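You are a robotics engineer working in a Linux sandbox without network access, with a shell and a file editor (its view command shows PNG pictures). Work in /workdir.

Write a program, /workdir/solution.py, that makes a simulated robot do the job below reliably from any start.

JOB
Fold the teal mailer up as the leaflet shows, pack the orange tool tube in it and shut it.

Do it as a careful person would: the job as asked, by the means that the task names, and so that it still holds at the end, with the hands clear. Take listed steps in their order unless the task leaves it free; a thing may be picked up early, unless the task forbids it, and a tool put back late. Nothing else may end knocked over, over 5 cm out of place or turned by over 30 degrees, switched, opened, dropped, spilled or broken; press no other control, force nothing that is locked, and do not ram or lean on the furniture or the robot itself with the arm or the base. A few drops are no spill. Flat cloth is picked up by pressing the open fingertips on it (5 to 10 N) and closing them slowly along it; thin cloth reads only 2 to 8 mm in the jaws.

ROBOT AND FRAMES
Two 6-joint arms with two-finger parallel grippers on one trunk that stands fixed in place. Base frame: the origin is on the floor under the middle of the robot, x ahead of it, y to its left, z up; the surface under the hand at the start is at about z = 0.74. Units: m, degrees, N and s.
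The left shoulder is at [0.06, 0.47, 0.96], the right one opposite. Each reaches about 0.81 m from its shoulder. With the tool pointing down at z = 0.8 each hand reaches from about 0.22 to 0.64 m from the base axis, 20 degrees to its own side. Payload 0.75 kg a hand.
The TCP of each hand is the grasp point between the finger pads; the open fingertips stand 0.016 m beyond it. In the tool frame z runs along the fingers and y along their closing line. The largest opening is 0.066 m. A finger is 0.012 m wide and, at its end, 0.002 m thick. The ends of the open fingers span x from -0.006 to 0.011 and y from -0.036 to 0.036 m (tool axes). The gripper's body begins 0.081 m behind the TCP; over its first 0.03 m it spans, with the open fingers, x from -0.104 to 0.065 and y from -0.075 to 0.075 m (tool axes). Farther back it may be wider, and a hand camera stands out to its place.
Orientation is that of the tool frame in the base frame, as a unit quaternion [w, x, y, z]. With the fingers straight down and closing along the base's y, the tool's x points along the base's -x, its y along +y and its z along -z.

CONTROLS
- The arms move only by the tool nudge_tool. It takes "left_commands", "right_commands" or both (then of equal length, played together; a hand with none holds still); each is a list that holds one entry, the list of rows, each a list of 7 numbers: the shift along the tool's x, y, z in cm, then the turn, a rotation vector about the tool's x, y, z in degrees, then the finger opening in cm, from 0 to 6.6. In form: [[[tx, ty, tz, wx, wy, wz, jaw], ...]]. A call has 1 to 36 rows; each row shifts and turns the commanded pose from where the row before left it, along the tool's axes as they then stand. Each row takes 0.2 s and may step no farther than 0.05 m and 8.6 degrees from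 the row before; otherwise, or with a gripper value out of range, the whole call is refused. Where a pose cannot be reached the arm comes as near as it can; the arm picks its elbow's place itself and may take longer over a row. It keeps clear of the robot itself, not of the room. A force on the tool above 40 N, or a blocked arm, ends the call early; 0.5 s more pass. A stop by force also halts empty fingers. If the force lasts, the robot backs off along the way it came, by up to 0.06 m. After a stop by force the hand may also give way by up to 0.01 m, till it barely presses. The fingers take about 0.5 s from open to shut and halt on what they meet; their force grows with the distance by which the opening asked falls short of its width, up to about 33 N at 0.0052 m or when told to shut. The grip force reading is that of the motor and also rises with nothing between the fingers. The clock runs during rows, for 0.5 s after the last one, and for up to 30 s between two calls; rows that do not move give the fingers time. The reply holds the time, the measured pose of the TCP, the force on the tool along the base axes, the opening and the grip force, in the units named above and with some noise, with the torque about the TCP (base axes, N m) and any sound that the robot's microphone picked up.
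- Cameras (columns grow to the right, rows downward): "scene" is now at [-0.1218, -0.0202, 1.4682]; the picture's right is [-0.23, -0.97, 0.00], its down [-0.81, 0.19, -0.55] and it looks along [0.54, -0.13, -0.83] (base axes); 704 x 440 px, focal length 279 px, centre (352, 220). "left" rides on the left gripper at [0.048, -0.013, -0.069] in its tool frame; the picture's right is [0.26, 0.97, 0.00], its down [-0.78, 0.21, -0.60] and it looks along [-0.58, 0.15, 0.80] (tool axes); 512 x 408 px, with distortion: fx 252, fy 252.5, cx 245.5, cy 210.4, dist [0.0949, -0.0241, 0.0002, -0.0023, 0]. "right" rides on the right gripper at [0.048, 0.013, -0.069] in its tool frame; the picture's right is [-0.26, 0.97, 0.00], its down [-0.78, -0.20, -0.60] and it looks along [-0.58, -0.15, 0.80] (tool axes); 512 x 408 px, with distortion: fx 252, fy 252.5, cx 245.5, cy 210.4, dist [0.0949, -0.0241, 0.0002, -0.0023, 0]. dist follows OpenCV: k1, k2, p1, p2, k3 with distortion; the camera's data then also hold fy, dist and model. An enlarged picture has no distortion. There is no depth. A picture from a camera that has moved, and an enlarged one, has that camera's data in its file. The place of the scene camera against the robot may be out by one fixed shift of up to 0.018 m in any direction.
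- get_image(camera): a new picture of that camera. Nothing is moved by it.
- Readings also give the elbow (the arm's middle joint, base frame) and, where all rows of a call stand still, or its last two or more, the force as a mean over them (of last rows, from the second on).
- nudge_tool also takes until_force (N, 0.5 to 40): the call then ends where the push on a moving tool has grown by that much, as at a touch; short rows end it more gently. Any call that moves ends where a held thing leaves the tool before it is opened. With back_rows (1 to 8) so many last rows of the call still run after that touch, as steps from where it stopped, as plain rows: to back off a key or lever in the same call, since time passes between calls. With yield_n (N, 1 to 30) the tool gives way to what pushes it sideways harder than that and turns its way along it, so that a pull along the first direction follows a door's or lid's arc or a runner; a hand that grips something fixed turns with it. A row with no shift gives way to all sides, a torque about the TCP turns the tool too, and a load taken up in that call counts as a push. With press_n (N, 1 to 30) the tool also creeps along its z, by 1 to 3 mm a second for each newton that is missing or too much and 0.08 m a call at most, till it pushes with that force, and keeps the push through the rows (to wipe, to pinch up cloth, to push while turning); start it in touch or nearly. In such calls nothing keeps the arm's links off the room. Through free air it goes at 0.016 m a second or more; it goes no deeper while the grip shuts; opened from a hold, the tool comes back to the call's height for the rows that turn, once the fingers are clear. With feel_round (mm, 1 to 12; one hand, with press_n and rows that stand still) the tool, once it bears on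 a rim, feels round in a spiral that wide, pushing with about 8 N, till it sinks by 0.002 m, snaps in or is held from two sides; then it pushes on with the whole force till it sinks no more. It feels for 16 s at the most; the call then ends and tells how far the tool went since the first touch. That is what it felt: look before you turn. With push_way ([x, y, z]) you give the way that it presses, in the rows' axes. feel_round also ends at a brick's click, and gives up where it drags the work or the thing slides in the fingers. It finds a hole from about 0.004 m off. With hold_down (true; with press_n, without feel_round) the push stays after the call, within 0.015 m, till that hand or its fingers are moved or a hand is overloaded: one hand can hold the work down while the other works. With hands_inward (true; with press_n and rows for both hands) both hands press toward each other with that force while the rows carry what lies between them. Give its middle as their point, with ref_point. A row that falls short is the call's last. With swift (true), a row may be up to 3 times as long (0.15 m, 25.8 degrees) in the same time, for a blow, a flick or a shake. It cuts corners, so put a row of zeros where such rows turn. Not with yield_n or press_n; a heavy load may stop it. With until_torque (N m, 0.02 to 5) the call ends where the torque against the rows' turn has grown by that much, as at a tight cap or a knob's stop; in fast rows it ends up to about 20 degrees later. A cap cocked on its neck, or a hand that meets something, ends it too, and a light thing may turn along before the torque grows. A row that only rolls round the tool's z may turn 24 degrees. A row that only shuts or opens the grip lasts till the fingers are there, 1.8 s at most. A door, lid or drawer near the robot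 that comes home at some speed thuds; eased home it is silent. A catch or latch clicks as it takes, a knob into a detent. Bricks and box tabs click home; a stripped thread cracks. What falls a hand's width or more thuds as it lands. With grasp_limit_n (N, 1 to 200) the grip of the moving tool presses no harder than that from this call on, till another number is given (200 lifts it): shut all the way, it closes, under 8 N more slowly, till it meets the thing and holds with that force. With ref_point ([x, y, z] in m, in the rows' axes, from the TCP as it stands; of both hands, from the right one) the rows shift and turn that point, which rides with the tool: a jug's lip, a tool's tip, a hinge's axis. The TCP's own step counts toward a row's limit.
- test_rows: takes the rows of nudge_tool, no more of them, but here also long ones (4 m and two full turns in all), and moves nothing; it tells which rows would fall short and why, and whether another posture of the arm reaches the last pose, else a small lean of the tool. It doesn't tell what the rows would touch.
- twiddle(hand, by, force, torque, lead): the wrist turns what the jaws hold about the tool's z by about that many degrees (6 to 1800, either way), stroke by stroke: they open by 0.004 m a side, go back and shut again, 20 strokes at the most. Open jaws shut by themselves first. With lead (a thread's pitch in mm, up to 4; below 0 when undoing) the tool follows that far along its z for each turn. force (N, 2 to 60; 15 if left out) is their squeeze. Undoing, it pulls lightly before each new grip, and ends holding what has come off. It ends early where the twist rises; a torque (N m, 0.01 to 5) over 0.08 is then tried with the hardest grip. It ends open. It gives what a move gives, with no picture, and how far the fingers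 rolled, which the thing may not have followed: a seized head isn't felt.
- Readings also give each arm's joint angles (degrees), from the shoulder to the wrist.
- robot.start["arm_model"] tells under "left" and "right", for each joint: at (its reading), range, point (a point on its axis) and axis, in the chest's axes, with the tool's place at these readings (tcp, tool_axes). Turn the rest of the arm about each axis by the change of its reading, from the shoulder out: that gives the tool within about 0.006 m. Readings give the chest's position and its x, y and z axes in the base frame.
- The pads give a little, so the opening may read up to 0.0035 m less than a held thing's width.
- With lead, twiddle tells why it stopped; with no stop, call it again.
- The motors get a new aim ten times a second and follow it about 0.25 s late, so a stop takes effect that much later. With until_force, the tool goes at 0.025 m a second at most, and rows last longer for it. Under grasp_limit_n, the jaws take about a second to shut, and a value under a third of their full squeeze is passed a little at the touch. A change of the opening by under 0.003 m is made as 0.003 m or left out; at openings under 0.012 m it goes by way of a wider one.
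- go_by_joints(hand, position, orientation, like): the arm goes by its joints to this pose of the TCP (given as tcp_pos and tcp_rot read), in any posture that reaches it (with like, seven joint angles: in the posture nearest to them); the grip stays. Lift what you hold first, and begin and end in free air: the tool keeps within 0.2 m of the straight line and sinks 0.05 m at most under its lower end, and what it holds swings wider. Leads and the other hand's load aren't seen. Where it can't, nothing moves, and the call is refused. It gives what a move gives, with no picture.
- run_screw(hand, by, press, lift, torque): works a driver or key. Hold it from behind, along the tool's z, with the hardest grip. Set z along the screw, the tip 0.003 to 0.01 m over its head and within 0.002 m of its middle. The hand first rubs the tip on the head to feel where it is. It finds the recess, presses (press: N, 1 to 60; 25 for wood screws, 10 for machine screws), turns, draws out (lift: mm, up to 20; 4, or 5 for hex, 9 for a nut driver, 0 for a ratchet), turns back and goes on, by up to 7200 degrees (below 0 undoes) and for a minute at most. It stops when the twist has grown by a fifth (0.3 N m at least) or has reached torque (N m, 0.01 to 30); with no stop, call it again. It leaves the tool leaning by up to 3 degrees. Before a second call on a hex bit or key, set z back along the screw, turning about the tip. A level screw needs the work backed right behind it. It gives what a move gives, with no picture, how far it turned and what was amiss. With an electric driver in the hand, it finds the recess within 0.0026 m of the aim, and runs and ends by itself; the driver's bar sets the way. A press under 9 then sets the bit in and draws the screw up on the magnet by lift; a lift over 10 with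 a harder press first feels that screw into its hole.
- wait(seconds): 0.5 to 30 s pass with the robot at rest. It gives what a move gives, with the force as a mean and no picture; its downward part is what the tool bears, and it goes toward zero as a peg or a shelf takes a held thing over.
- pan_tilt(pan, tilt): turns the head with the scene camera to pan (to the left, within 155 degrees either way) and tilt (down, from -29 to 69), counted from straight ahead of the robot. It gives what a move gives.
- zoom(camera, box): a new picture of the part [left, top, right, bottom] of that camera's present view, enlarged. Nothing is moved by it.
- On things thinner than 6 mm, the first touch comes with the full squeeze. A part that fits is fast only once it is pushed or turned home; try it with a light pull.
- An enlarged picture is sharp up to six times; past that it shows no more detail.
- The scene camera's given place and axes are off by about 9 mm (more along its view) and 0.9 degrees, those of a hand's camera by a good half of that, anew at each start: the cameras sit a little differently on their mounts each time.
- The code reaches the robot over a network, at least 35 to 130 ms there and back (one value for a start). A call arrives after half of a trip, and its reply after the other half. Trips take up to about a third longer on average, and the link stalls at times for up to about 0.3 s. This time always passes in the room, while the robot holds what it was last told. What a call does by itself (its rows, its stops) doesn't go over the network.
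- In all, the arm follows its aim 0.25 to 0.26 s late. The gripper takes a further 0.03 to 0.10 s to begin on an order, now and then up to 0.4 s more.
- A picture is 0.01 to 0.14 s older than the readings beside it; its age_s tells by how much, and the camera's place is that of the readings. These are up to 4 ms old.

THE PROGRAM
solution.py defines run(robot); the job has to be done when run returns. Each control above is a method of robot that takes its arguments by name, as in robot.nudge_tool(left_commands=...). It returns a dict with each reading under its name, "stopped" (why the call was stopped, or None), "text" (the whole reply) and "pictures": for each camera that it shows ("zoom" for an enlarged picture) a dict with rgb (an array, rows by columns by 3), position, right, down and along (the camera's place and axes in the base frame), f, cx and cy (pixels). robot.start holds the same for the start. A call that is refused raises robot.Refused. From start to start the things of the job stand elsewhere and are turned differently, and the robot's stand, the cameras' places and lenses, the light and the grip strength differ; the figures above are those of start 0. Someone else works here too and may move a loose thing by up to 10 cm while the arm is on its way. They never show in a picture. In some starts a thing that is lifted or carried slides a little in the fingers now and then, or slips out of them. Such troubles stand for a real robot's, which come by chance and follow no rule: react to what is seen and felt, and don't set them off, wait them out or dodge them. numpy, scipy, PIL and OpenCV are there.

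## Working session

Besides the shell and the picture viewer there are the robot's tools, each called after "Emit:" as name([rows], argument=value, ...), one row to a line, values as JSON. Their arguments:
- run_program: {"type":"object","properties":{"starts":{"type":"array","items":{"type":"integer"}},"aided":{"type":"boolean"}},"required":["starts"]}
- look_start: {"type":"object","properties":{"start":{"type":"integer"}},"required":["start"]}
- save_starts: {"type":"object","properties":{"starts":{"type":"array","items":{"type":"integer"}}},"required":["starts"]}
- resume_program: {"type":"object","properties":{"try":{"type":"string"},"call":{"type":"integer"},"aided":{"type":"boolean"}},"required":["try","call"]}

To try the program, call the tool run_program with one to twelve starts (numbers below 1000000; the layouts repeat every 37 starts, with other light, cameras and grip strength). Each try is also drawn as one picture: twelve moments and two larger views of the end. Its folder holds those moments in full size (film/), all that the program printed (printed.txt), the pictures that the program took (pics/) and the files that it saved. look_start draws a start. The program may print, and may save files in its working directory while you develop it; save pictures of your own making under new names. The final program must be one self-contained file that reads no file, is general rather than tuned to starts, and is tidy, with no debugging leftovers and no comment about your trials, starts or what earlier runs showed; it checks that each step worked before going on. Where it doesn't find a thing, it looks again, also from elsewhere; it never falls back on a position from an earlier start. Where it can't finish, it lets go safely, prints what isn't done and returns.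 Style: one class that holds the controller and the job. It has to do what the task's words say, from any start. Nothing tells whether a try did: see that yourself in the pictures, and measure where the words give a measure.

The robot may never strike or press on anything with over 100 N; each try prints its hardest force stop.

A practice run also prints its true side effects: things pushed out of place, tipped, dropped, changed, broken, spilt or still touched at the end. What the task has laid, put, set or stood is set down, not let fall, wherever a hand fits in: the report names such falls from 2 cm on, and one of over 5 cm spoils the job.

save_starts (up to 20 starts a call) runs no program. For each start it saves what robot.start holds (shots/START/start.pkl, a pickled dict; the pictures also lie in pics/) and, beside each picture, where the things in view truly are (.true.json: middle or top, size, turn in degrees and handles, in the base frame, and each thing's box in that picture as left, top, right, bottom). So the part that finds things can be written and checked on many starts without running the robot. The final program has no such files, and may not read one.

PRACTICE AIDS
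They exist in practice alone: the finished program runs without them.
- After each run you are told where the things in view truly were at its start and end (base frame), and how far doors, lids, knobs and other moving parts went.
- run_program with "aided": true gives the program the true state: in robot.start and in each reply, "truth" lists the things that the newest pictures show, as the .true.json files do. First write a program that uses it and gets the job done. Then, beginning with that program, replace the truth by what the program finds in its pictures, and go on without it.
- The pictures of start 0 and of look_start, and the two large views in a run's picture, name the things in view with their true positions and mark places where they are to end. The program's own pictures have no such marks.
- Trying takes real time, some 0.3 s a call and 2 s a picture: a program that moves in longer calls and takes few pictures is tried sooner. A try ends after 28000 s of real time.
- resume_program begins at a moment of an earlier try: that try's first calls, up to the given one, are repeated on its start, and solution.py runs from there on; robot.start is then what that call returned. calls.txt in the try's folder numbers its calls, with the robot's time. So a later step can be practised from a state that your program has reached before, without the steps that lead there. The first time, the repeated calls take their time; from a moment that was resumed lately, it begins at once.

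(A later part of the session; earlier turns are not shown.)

```bash
cd /workdir && cat ops.py
```

```text
from ctl import *
OTHER = {'left': 'right', 'right': 'left'}
DOWN = lean(0, 0)
class Ops(Ctl):
    def base(self, hand, p, R, jaw=0):
        flip = np.diag([1., SIDE[hand], 1])
        return flip @ p + TABLE * Z, flip @ R @ flip, jaw, np.zeros(3)

    def home(self, hand, q):
        """The hand's resting place out at its own side, with the wrist as in these joint angles."""
        p, R = self.true_tcp(hand, np.r_[np.radians([-15 * SIDE[hand], -5, 112]), q[3:]], self.fault[hand])
        return p + R @ TIP, R, self.jaw[hand], np.zeros(3)

    def rise(self, hand, mm, jaw=None):
        tip, R, _ = self.goal[hand]
        return tip + Z * mm / 1000, R, self.jaw[hand] if jaw is None else jaw, np.zeros(3)

    def reach(self, ways, speed=150, near=UPRIGHT):
        """Take up each hand's posture out at its own side, then bring it in along its way."""
        for h, way in ways.items():
            q = self.solve(h, *way[-1][:2], near)
            for point in way[::-1]:
                q = self.solve(h, *point[:2], q)
            self.jump(h, self.home(h, q), q)
        self.move(ways, speed, 1)

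    def leave(self, *hands, up=70):
        ways = {h: [self.rise(h, up), self.home(h, self.goal[h][2])] for h in hands}
        self.move(ways)

    def hold_down(self, spots, force=16, over=90, near=UPRIGHT):
        """Set closed fingertips on the card and press it to the table."""
        self.reach({h: [self.at(h, (*p, over), R), self.at(h, (*p, 14), R)] for h, (p, R) in spots.items()}, near=near)
        self.move({h: [self.at(h, (*p, 3), R), self.at(h, (*p, 3), R, 0, -force * Z)] for h, (p, R) in spots.items()}, 30, 2)

    def let_go(self, *hands):
        self.move({h: [self.rise(h, 1), self.rise(h, 10)] for h in hands}, 40)
        self.leave(*hands)

    def slide(self, x, y, heading, spot, R):
        self.hold_down({h: (spot, R) for h in SIDE}, 7)
        start, yaw = self.origin, np.degrees(rotvec(self.axes)[2])
        ways = {h: [] for h in SIDE}
        for k in np.linspace(0, 1, 7)[1:]:
            self.origin, self.axes = start + k * (np.array([x, y, TABLE]) - start), turn(Z, yaw + k * (heading - yaw))
            for h in SIDE:
                ways[h].append(self.at(h, (*spot, 3), R, 0, -7 * Z))
        self.move(ways, 50, 2)
        for _ in range(3):
            self.note('slid', *self.where('left'), *self.where('right'))
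            if max(map(self.miss, SIDE)) < 4:
                break
            self.move({h: [self.stay(h)] for h in SIDE}, hold=2, trim=0.9)
        self.let_go(*SIDE)

    def pry(self, hand, hinge, out, length, top, R, near=UPRIGHT):
        """Push the lower finger against a flat panel's cut edge and carry that edge up by friction."""
        o, hinge = np.array([cos(out), sin(out), 0]), np.array([*hinge, 0.])
        finger = np.sign(R[:, 1] @ o)

        def spot(r, z, inward=0, down=0):
            return self.at(hand, hinge + o * r + Z * z, R, 66, -o * inward - Z * down, finger)

        def felt():
            p = self.where(hand, finger)
            return (p - hinge) @ o, p[2]

        self.reach({hand: [spot(length + 10, 80), spot(length + 9, 10)]}, near=near)
        self.move({hand: [spot(length + 7, 2), spot(length + 6, -2, 0, 3)]}, 30, 2)
        _, z = felt()
        self.move({hand: [spot(length - 1.5, z - 0.8, 4, 1), spot(length - 1.5, z - 0.8, 9)]}, 20, 2)
        r = felt()[0] - 1.5
        self.note('pry', z, r + 1.5 - length)
        arc = [(a, np.interp(a, [20, 50], [9, 3])) for a in (4, 9, 14, 20, *np.linspace(28, top, 4))]
        self.move({hand: [spot(r * cos(a) + 1.5 * sin(a), z + 1.5 + r * sin(a) - 1.5 * cos(a), f * cos(a), f * sin(a))
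                          for a, f in arc]}, 30, 5)
        self.move({hand: [spot((r + 12) * cos(top), (r + 12) * sin(top)), spot(length + 15, 25)]}, 80)

    def fork(self, hand, wall, r, v, behind, jaw=66, push=(0, 0, 0), lag=0):
        """The outer fingertip behind the wall at that angle, the hand reaching in from the side."""
        rise, swing = (np.interp(wall, (0, 20, 45, 75, 115, 140), row) for row in (
            (34, 28, 10, 0, 0, -5), (0, 3, 22, 30, 31, 32)))
        F = turn(-Y, wall)
        R = turn(-Y, wall - lag) @ turn(X, rise) @ turn(Z, -swing) @ lean(90, 90)
        return self.at(hand, np.array([56.5, 0, 1.5]) + F @ [r, v, -behind], R, jaw, F @ push, finger=1)

    def raise_wall(self, hand):
        holder = OTHER[hand]
        self.hold_down({holder: ((-16, 10), lean(0, 0, -168)) if self.end > 0 else ((14, 22), lean(40, 4, -3))})
        self.pry(hand, (78, 90.5), 90, 53.5, 36, lean(90, 15))
        self.note('ear', shot=1)
        way = lambda a, v, behind=2, r=42, jaw=66: self.fork(hand, a, r, v, behind, jaw, lag=min(a / 4, 5, 16 - a / 3))
        self.leave(hand, up=30)
        self.reach({hand: [way(0, 200, -60, 38), way(0, 165, -14, 38)]}, near=-UPRIGHT)
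        self.move({hand: [way(0, 145, -5, 38), way(0, 120, -2, 38), way(0, 89, -1, 38)]}, 50, 1)
        self.note('under', *self.where(hand, 1), shot=1)
        self.move({hand: [way(a, 88, r=38) for a in (10, 20, 30, 42)]}, 25, 3)
        self.note('up', *self.where(hand, 1), shot=1)
        self.move({hand: [way(20, 92), way(9, 96), way(9, 76)]}, 30, 1)
        self.note('in', *self.where(hand, 1), shot=1)
        self.follow(hand, [way(25, 76), way(40, 76, jaw=55), way(55, 76, 2, 43, 32), way(62, 76, 2, 43, 12)], rounds=2)
        self.note('arc', *self.where(hand, 1), shot=1)
        self.move({hand: [way(62, 76, 3, 43, 0)]}, hold=3, trim=0)
        self.note('grip', *self.where(hand), 1000 * self.reply[hand + '_grip_width'], shot=1)

    def tip_wall(self, hand):
        """Lead the gripped wall past the upright; the push toward its crease keeps the floor on the table."""
        def way(a):
            down, lag, drive = (np.interp(a, (55, 80, 100, 140), row) for row in ((2, 18, 20, 10), (-5, -8, -4, 8), (1, 4, 6, 10)))
            return self.fork(hand, a, 43, 77, 1.5, 0, (-down, 0, drive), lag)

        holder = OTHER[hand]
        self.move({hand: [way(70), way(82)]}, 20, 1, 20)
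        self.note('upright', *self.where(hand), shot=1)
        self.move({holder: [self.rise(holder, 1), self.rise(holder, 10)]}, 40)
        tip, R, _ = self.goal[holder]
        self.move({holder: [(tip + self.axes @ [-0.02, 0, 0.07], R, 0, 0 * Z), (tip + self.axes @ [-0.03, 0.18 * SIDE[holder], 0.1], R, 0, 0 * Z)]})
        self.leave(holder, up=10)
        self.note('alone', *self.where(hand), shot=1)
        self.move({hand: [way(a) for a in (95, 108, 122, 135)]}, 20, 1, 20)
        self.note('tipped', *self.where(hand), shot=1)

    def press_wall(self, hand, top=157):
        """Take the tipped wall over from the other hand and press it far enough that it springs back to upright."""
        def way(a, force=0, gap=0):
            return self.at(hand, np.array([56.5, 0, 1.5]) + turn(-Y, a) @ [43, 5, -2 - gap], R, 0, -force * Z)

        other, R, force = OTHER[hand], lean(65, 20), 15
        self.reach({hand: [self.at(hand, (50, 170, 150), R), self.at(hand, (45, 5, 80), R), way(133, 0, 14)]})
        self.move({hand: [way(134), way(137, force)]}, 30, 1)
        self.move({other: [self.fork(other, 135, 43, 77, 8, 16, lag=7), self.fork(other, 135, 85, 155, 8, 16, lag=7)]}, 80)
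        self.leave(other, up=30)
        self.note('handed', *self.where(hand), shot=1)
        self.move({hand: [way(147, force), way(top, force)]}, 25, 2)
        for _ in range(4):
            high = self.where(hand)[2] - 1.5 - 43 * sin(top) + 2 * cos(top)
            self.note('pressed', force, high, *self.where(hand), shot=1)
            if high < 1.2:
                break
            force = min(force + 1.5 * high, 26)
            self.move({hand: [way(top, force)]}, hold=2)
        self.reply = self.robot.wait(seconds=6)
        self.move({hand: [way(140, 6), way(120, 2), way(100), way(85), way(80, 0, 10)]}, 30)
        self.note('back', *self.where(hand), shot=1)
        self.move({hand: [self.at(hand, (85, 60, 70), R), self.at(hand, (85, 190, 130), R)]})
        self.leave(hand, up=10)
        self.note('end', shot=1)

    def hold_floor(self, hand, spot=(-12, 22), pose=(140, 7, 183)):
        self.end = 1
        self.hold_down({hand: (spot, lean(*pose))})

    def fold_ear(self, hand, ear=-22):
        """Sweep the ear inward with one finger, low down so that its wall stays put, then pinch it to the wall."""
        def way(n, v, jaw, r=24, wall=84, push=(0, 0, 0), finger=-1):
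            F = turn(-Y, wall)
            R = turn(-Y, 85) @ turn(Z, -32) @ lean(90, 90)
            return self.at(hand, np.array([56.5, 0, 1.5]) + F @ [r, v, n], R, jaw, F @ push, finger)

        back = min(53 * sin(ear) - 14, -10)
        self.reach({hand: [way(0, 200, 0, 130), way(back, 180, 0, 80)]}, near=-UPRIGHT)
        self.move({hand: [way(back, 170, 0, 55), way(back, 90 + 38 * cos(ear), 0)]}, 100, 1)
        self.note('behind', *self.where(hand, -1), shot=1)
        for a in ((back / 2, 130, 0), (4, 133, 14), (19, 127, 30), (29, 115, 42), (32, 100, 46), (30, 86, 44, 25), (22, 75, 36, 26)):
            self.move({hand: [way(*a)]}, 35, 1)
            self.note('sw', shot=1)
        self.move({hand: [way(3, 75, 0, 26, 89, (0, -3, 0))]}, hold=3)
        self.note('pinched', *self.where(hand), 1000 * self.reply[hand + '_grip_width'], shot=1)
        self.move({hand: [way(22, 74, 36, 25, 89), way(26, 100, 36, 25, 89), way(24, 160, 36, 75)]}, 60)
        self.leave(hand, up=30)
        self.note('end', shot=1)

    def nudge_wall(self, hand, now, to):
        """Push a standing wall in or out to an angle; the crease's friction keeps part of that."""
        R, side = turn(-Y, 84) @ turn(Z, -33) @ lean(90, 90), np.sign(to - now)

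        def way(wall, v, r=40, push=0):
            F = turn(-Y, wall)
            return self.at(hand, np.array([56.5, 0, 1.5]) + F @ [r, v, -3 * side], R, 0, F @ Z * push * side)

        clear = now - 24 * side
        self.reach({hand: [way(clear, 200, 125), way(clear, 140, 80)]}, near=-UPRIGHT)
        self.move({hand: [way(clear, 72)]}, 80)
        self.move({hand: [way(to, 72, push=3)]}, 30, 8)
        self.note('pushed', *self.where(hand), shot=1)
        self.move({hand: [way(now - 12 * side, 72)]}, 15)
        self.move({hand: [way(clear, 72), way(clear, 150, 85)]}, 80)
        self.leave(hand, up=30)
        self.note('nudged', shot=1)

    @staticmethod
    def astride(tilt, pitch=8):
        """The tool across a side wall, leaning outward, its camera bracket toward the front."""
        return lean(90, tilt) @ turn(Y, pitch) @ turn(Z, 180)

    def roller(self, hand, outer, bend, r, push, s=42, tilt=None, jaw=None, u=-26):
        """One fingertip on the side flap's last panel and the other behind its outer wall, at these crease angles."""
        way = lambda a: np.array([0, cos(a), sin(a)])
        hinge = np.array([u, 93.5, 1.5])
        inner = hinge + 53.5 * way(outer) + 7 * way(outer + bend / 2) + s * way(outer + bend) - 2 * way(outer + bend + 90)
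        if tilt is None:
            span = inner - (hinge + r * way(outer) - 2 * way(outer + 90))
            tilt, jaw = np.degrees(np.arctan2(span[2], -span[1])), np.linalg.norm(span) - 1.5
        return self.at(hand, inner, self.astride(max(tilt, 4), 10), jaw, (0, *push), finger=1)

    def raise_side(self, hand):
        self.pry(hand, (0, 150), 90, 56.5, 55, self.astride(15, 0), -UPRIGHT)
        self.note('pried', shot=1)
        flat = lambda v, z: self.at(hand, (-10, v, z), self.astride(57, 0), 66, finger=-1)

        def way(a, tilt, gap=0, r=42):
            p = np.array([-10, 93.5, 1.5]) + turn(X, a) @ [0, r, -2.5 - gap]
            return self.at(hand, p, self.astride(tilt, 0), 66, finger=-1)

        self.move({hand: [flat(235, 40), flat(222, 6)]}, 80)
        self.move({hand: [flat(205, 3), flat(190, 4), flat(170, 10), flat(150, 14), flat(135, 14)]}, 40, 1)
        self.move({hand: [way(45, 50), way(65, 44), way(84, 36)]}, 40, 5)
        self.note('up', *self.where(hand, -1), shot=1)
        self.move({hand: [way(60, 40), way(40, 44), way(40, 44, 6), way(40, 50, 18, 125)]}, 80)
        self.note('free', shot=1)

    def roll_side(self, hand):
        way = lambda *a, **k: self.roller(hand, *a, **k)
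        self.move({hand: [way(25, 16, 0, (0, 0), s=75, tilt=60, jaw=50), way(31, 16, 0, (0, 0), s=40, tilt=64, jaw=50)]}, 80)
        self.note('before', shot=1)
        for a in ((58, 28, 0, (-2, 0)), (74, 48, 0, (-3, -1))):
            self.move({hand: [way(*a, s=40, tilt=64, jaw=52)]}, 40, 1, 20)
            self.note('roll', *a[:2], *self.where(hand, 1), shot=1)
        for a in ((85, 75, 44, (-5, -2)), (87, 110, 38, (-5, -4)), (87, 140, 25, (-5, -4)), (88, 158, 17, (-4, -1))):
            self.move({hand: [way(*a)]}, 30, 1, 20)
            self.note('roll', *a[:2], *self.where(hand, 1), shot=1)
        at = lambda z, push=0, jaw=0, u=-26, v=90, tilt=4: self.at(hand, (u, v, z), self.astride(tilt, 10), jaw, push * Z)
        for z in (19, 21, 23):
            self.move({hand: [at(z, 2)]}, 30, 3)
            self.note('pinch', *self.where(hand), 1000 * self.reply[hand + '_grip_width'], shot=1)
            if self.reply[hand + '_grip_width'] < 0.0115:
                break
        self.move({hand: [at(z - 2, -6), at(z - 6, -22)]}, 20, 4, grasp_limit_n=10)
        self.note('shear', *self.where(hand), 1000 * self.reply[hand + '_grip_width'], shot=1)
        self.move({hand: [at(z - 6, -6), at(z - 6, 0, 26)]}, hold=1, grasp_limit_n=200)
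        self.move({hand: [at(70, 0, 26), at(68, 0, 0, -15, 87.5, 8)]}, 80, 1)
        self.note('open', shot=1)
        self.move({hand: [at(57, -4, 0, -15, 87.5, 8), at(56, -18, 0, -15, 87.5, 8)]}, 30, 4)
        self.note('seated', *self.where(hand), shot=1)
        self.move({hand: [at(57, 0, 0, -15, 87.5, 8), at(75, 0, 0, -15, 87.5, 8)]}, 50)
        self.leave(hand, up=30)

    def lift_tube(self, hand, centre, heading):
        """Take the tube across its middle from above; heading is that of its long axis."""
        R = lean(0, 0, heading)
        spot = lambda z, jaw: (np.array([*centre[:2], TABLE + z / 1000]), R, jaw, 0 * Z)
        self.reach({hand: [spot(110, 55), spot(40, 55)]})
        self.move({hand: [spot(7, 55)]}, 60, 1)
        self.move({hand: [spot(7, 0)]}, hold=4)
        self.note('tube', 1000 * self.reply[hand + '_grip_width'])
        self.move({hand: [spot(100, 0)]}, 100)

    def park_tube(self, hand, x, y):
        spot = lambda z, jaw: (np.array([x, y, TABLE + z / 1000]), DOWN, jaw, 0 * Z)
        self.move({hand: [spot(100, 0), spot(20, 0)]})
        self.move({hand: [spot(6, 0)]}, 40, 2)
        self.move({hand: [spot(6, 45)]}, hold=2)
        self.leave(hand)

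    def pack_tube(self, hand):
        R = lean(150, 12, -90)
        spot = lambda z, jaw=0: self.at(hand, (-12, 0, z), R, jaw)
        self.move({hand: [self.at(hand, (-20, 150, 130), R), spot(110), spot(30)]}, 100)
        self.move({hand: [spot(10)]}, 30, 2)
        self.note('down', *self.where(hand), shot=1)
        self.move({hand: [spot(10, 36)]}, hold=2)
        self.move({hand: [spot(100, 36), self.at(hand, (-30, 170, 130), R, 36)]}, 100)
        self.leave(hand, up=10)
        self.note('packed', shot=1)

    def hold_lid(self, hand):
        R = turn(-Y, 90) @ turn(Z, -20) @ lean(90, 90)
        way = lambda v, z, jaw: self.at(hand, (57, v, z), R, jaw)
        self.reach({hand: [way(200, 180, 50), way(140, 160, 50)]}, near=-UPRIGHT)
        self.move({hand: [way(64, 135, 50)]}, 80)
        self.move({hand: [way(64, 135, 0)]}, hold=3)
        self.note('lid held', *self.where(hand), 1000 * self.reply[hand + '_grip_width'], shot=1)

    def fold_tuck(self, hand, last=0, dwell=1):
        R = lean(90, 20, -90)
        way = lambda n, out, jaw, finger=1: self.at(hand, (56.5 - n, -10, 164 + out), R, jaw, finger=finger)
        self.reach({hand: [self.at(hand, (70, 150, 250), R), way(-14, 70, 0)]})
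        for a in ((-14, 36, 0), (4, 38, 14), (19, 33, 30), (29, 23, 42), (32, 9, 46), (30, -5, 44), (22, -17, 36)):
            self.move({hand: [way(*a)]}, 35, 1)
            self.note('tuck', shot=1)
        self.move({hand: [way(3 + last, -20, last)]}, hold=3)
        self.note('pinched', *self.where(hand), 1000 * self.reply[hand + '_grip_width'], shot=1)
        self.reply = self.robot.wait(seconds=dwell)
        self.move({hand: [way(22, -17, 36), way(28, 8, 36), way(26, 60, 36), self.at(hand, (50, 150, 250), R, 36)]}, 60)
        self.leave(hand, up=5)
        self.note('end', shot=1)

    def fold_wings(self, last=0):
        R = turn(-Y, 90) @ turn(Z, -15) @ lean(90, 90)

        def both(*points):
            return {h: [self.at(h, (56.5 - n, 82.5 + out, z), R, jaw, finger=-1) for n, out, jaw, z in points] for h in SIDE}

        self.reach(both((-12, 120, 0, 160), (-14, 70, 0, 135)), near=-UPRIGHT)
        for a in ((-12, 36, 0), (10, 38, 14), (26, 33, 30), (34, 22, 42), (34, 8, 46), (30, -5, 44), (22, -16, 36)):
            self.move(both((*a, 122)), 35, 1)
            self.note('wing', shot=1)
        self.move(both((3 + last, -17, last, 122)), hold=3)
        self.note('pinched', *(1000 * self.reply[h + '_grip_width'] for h in SIDE), shot=1)
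        self.move(both((22, -16, 36, 122), (28, 10, 36, 124), (26, 70, 36, 140)), 60)
        self.leave(*SIDE, up=30)
        self.note('end', shot=1)
```

```bash
cd /workdir && cat harness.py && cat m1.py && cat solution.py && cat m2.py
```

```text
import sys,pickle,importlib; sys.path.insert(0,'/workdir')
import numpy as np
from ops import *
import ops
from dev import zoomat
np.set_printoptions(precision=3,suppress=True,linewidth=200)
ab=lambda k:''.join(w[0] for w in k.split())
class Dev(Ops):
    mock=False; qh=None; quiet=False; half=55; aim=(20,0,50)
    def truth(s,r): return {t['name'].replace('teal mailer ',''):t for t in r.get('truth',[])}
    def take(s,T):
        s.ang=getattr(s,'ang',{}); s.ang.update({k:t['now'] for k,t in T.items() if 'now' in t and (s.mock or 'teal' not in k)})
    def snap(s,aim=None,half=None):
        return s.truth(s.robot.reply() if s.mock else zoomat(s.robot,s.origin+s.axes@np.array(aim or s.aim)/1000,half or s.half,s.cam))
    def measure(s):
        T=s.snap(); s.take(T); t=T.get('teal mailer')
        if t: s.origin=np.array([*t['centre'][:2],0.74]); s.axes=turn(Z,t['yaw']+90)
        return T
    def peek(s,key,aim,half=12):
        T=s.snap(aim,half); s.take(T); print('peek',' '.join(f"{ab(k)}={x['now']:.0f}" for k,x in sorted(T.items()) if 'now' in x)); return s.ang[key]
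    def note(s,tag,*a,shot=0,aim=None,half=None,**view):
        if s.quiet or getattr(s,'only',None) and tag not in s.only: return
        t=f"{tag} {' '.join(f'{x:.1f}' for x in a)}"
        if shot or s.mock:
            T=s.snap(aim,half); m=T.get('teal mailer')
            t+=' | '+' '.join(f"{ab(k)}={x['now']:.0f}" for k,x in sorted(T.items()) if abs(x.get('now',0))>0.5)
            if m: t+=f" | M{(1000*s.axes.T@(np.array(m['centre'])-s.origin)-[0,0,1.5]).round().astype(int)} {m['yaw']+90-np.degrees(rotvec(s.axes)[2]):.0f} t{m['tilt']}"
        for h in SIDE:
            e=1000*s.axes.T@(s.true_tip(h)[0]-s.goal[h][0])
            if np.linalg.norm(e)>2.5: t+=f' {h[0]}err{e.round().astype(int)}'
            if abs(s.trim[h]).max()>0.005: t+=f" {h[0]}F{(s.axes.T@s.reply[h+'_contact_force']).round().astype(int)}"
        if s.mock:
            t+=' '+s.robot.report()+(' '+str(np.degrees(s.goal[s.qh][2]).round().astype(int)) if s.qh else '')
            if shot: s.robot.shot(tag,**{**s.view,**view})
        print(t+''.join(' '+l for l in s.reply['text'].split('\n') if l.startswith('heard')))
    def save(s,name):
        d=dict(s.__dict__); d.pop('robot'); pickle.dump(d,open(name+'.pkl','wb')); print('SAVE',name,s.reply['t'])
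    @classmethod
    def load(k,robot,path):
        s=k.__new__(k); s.__dict__.update(pickle.load(open(path,'rb'))); s.robot=robot; return s
def setcal(s,st):
    C=pickle.load(open('/workdir/cal3.pkl','rb')); s.fault={h:np.r_[C[st,h][:6],C[st,h][12:]] for h in SIDE}
def real(robot,st=18):
    s=Dev(robot); s.cam=robot.start['pictures']['scene']; setcal(s,st); s.resync()
    for h in('right','left'): s.jump(h,s.home(h,np.radians([0,0,0,0,70,0])))
    s.measure(); return s
def mocked(view={},**kw):
    import mock
    r=mock.Mock(**kw); Dev.mock=True; Dev.DROOP=0; s=Dev(r); s.view=view
    for h in SIDE: s.jump(h,s.home(h,np.radians([0,0,0,0,70,0])))
    s.measure(); return s
def clearance(s,h,way,ang={},skip=(),near=None,other=True):
    """least gap (mm) of the hand at a waypoint to the things of the surrogate"""
    import mujoco
    r=s.robot; m=r.m
    if not hasattr(r,'d2'): r.d2=mujoco.MjData(m)
    d=r.d2; d.qpos[:]=r.d.qpos
    try: q=s.solve(h,way[0],way[1],np.array([0,.5,1.3,0,1.5,0]) if near is None else near)
    except Trouble: return -99,'reach',None
    d.qpos[r.ai[h]:r.ai[h]+8]=[*q,way[2]/2000,way[2]/2000]
    for n,i in zip(r.N,r.qa):
        for k in(n,n.split(' ',1)[-1]):
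            if k in ang: d.qpos[i]=np.radians(ang[k])
    mujoco.mj_kinematics(m,d); best=(40,'')
    for g in r.G[h]:
        for o in r.O+(r.G[OTHER[h]] if other else []):
            if 'finger' in r.names[g] and r.names[o] in skip: continue
            if r.names[o]!='table' and np.linalg.norm(d.geom_xpos[g]-d.geom_xpos[o])>m.geom_rbound[g]+m.geom_rbound[o]+0.04: continue
            e=1000*mujoco.mj_geomDistance(m,d,g,o,0.04,None)
            if 'finger' in r.names[g]: e=e*3+6
            if e<best[0] and e not in(0,6): best=(e,r.names[g].split()[1]+'|'+r.names[o])
    return round(best[0]),best[1],np.degrees(q).round().astype(int)
def search(s,h,cases,azs,tilts,rolls,jaw=0,finger=0,n=6,skip=('floor',),other=False):
    res=[]
    for az in azs:
      for tilt in tilts:
        for roll in rolls:
            c=min((clearance(s,h,s.at(h,p,lean(az,tilt,roll),jaw,finger=finger),ang,skip,other=other) for p,ang in cases),key=lambda c:c[0])
            if c[2] is not None and abs(c[2][[3,5]]).max()<160 and abs(c[2][4])>20 and c[2][2]>45: res.append((c[0],az,tilt,roll,c[1],c[2]))
    res.sort(key=lambda r:-r[0])
    for r in res[:n]: print('  ',*r)
def best(s,h,cases,x0,jaw=0,finger=0,skip=('floor','table'),flip=False,n=250,sig=(12,4,15),other=False,q5=18):
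    """local random search of (az,tilt,roll)"""
    rng=np.random.default_rng(0); near=np.array([0,.5,1.3,0,-20 if flip else 20,0])
    def f(x):
        c=min((clearance(s,h,s.at(h,p,lean(*x),jaw,finger=finger),ang,skip,near,other) for p,ang in cases),key=lambda c:c[0])
        if c[2] is None: return (-99,'',None)
        return (c[0]-max(0,abs(c[2][[3,5]]).max()-155)-2*max(0,q5-abs(c[2][4])),*c[1:])
    x=np.array(x0,float); b=f(x)
    for i in range(n):
        y=(x+rng.normal(size=3)*sig*rng.choice([.3,1,2])).round(); c=f(y)
        if c[0]>=b[0]: x,b=y,c
    print('  ',b[0],x.astype(int),*b[1:]); return x
from harness import *
s=mocked(dict(az=250,el=20,half=0.22,at=(0.40,0.0,0.87)),x=0.385,y=0,yaw=0,tube=(.48,.31,0),built=True); s.robot.m.geom('leaflet').pos[0]=0.595; s.qh='left'
s.truth=lambda r:{k:v for k,v in Dev.truth(s,r).items() if 'wall' not in k and 'ear' not in k}
try:
    s.lift_tube('left',(.48,.31),0); s.pack_tube('left'); s.hold_lid('right'); s.fold_tuck('left'); s.move({'right':[s.at('right',(57,64,135),turn(-Y, 90) @ turn(Z, -20) @ lean(90, 90),40),s.at('right',(57,160,160),turn(-Y, 90) @ turn(Z, -20) @ lean(90, 90),40)]}); s.leave('right'); s.fold_wings()
except Trouble as e: print(e)
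import sys; sys.path.insert(0,'/workdir')
from harness import *
def run(robot):
    s=Dev.load(robot,'/workdir/runs/046_start18/a.pkl'); s.only=('pried','free','roll','pinch','shear','open','seated'); s.aim=(0,0,30); s.half=40
    s.hold_floor('left',(-10,30),(131,24,89)); s.measure(); s.aim=(0,-88,35); s.half=10; s.raise_side('right'); s.save('a'); s.roll_side('right'); print(list(s.reply)); s.let_go('left')
    s.aim=(0,0,30); s.half=40; s.measure(); s.save('b')
from harness import *
s=mocked(x=0.385,y=0,yaw=0,tube=(.3,.6,0),ang={'back wall':88,'front wall':88,'back ear':90,'front ear':90}); s.robot.m.geom('leaflet').pos[0]=0.595
w=s.roller('left',87,130,28,(0,0)); s.jump('left',w,-UPRIGHT); print(np.degrees(s.goal['left'][2]).round(),w[2])
r=s.robot; r.d.qpos[r.ai['left']:r.ai['left']+8]=[*s.solve('left',*w[:2],-UPRIGHT),w[2]/2000,w[2]/2000]
for n in r.N:
    r.d.qpos[r.qa[r.N.index(n)]]=np.radians({'back wall':88,'front wall':88}.get(n,90 if 'ear' in n else 0))
r.d.qpos[r.m.jnt_qposadr[r.m.joint('box').id]:][:7]=[.385,0,.7415,1,0,0,0]
A=[{'back wall':90,'front wall':90,'right outer wall':90,'right wall top':90,'right inner wall':90}]
for p in((-10,15,3),(-20,20,3),(-10,30,3),(-20,35,3),(-5,45,3)):
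    print(p)
    for x0,fl in(((110,25,180),False),((100,30,90),False),((100,30,120),False)):
        best(s,'right',[(p,a) for a in A],x0,flip=fl,n=200,other=True)
```

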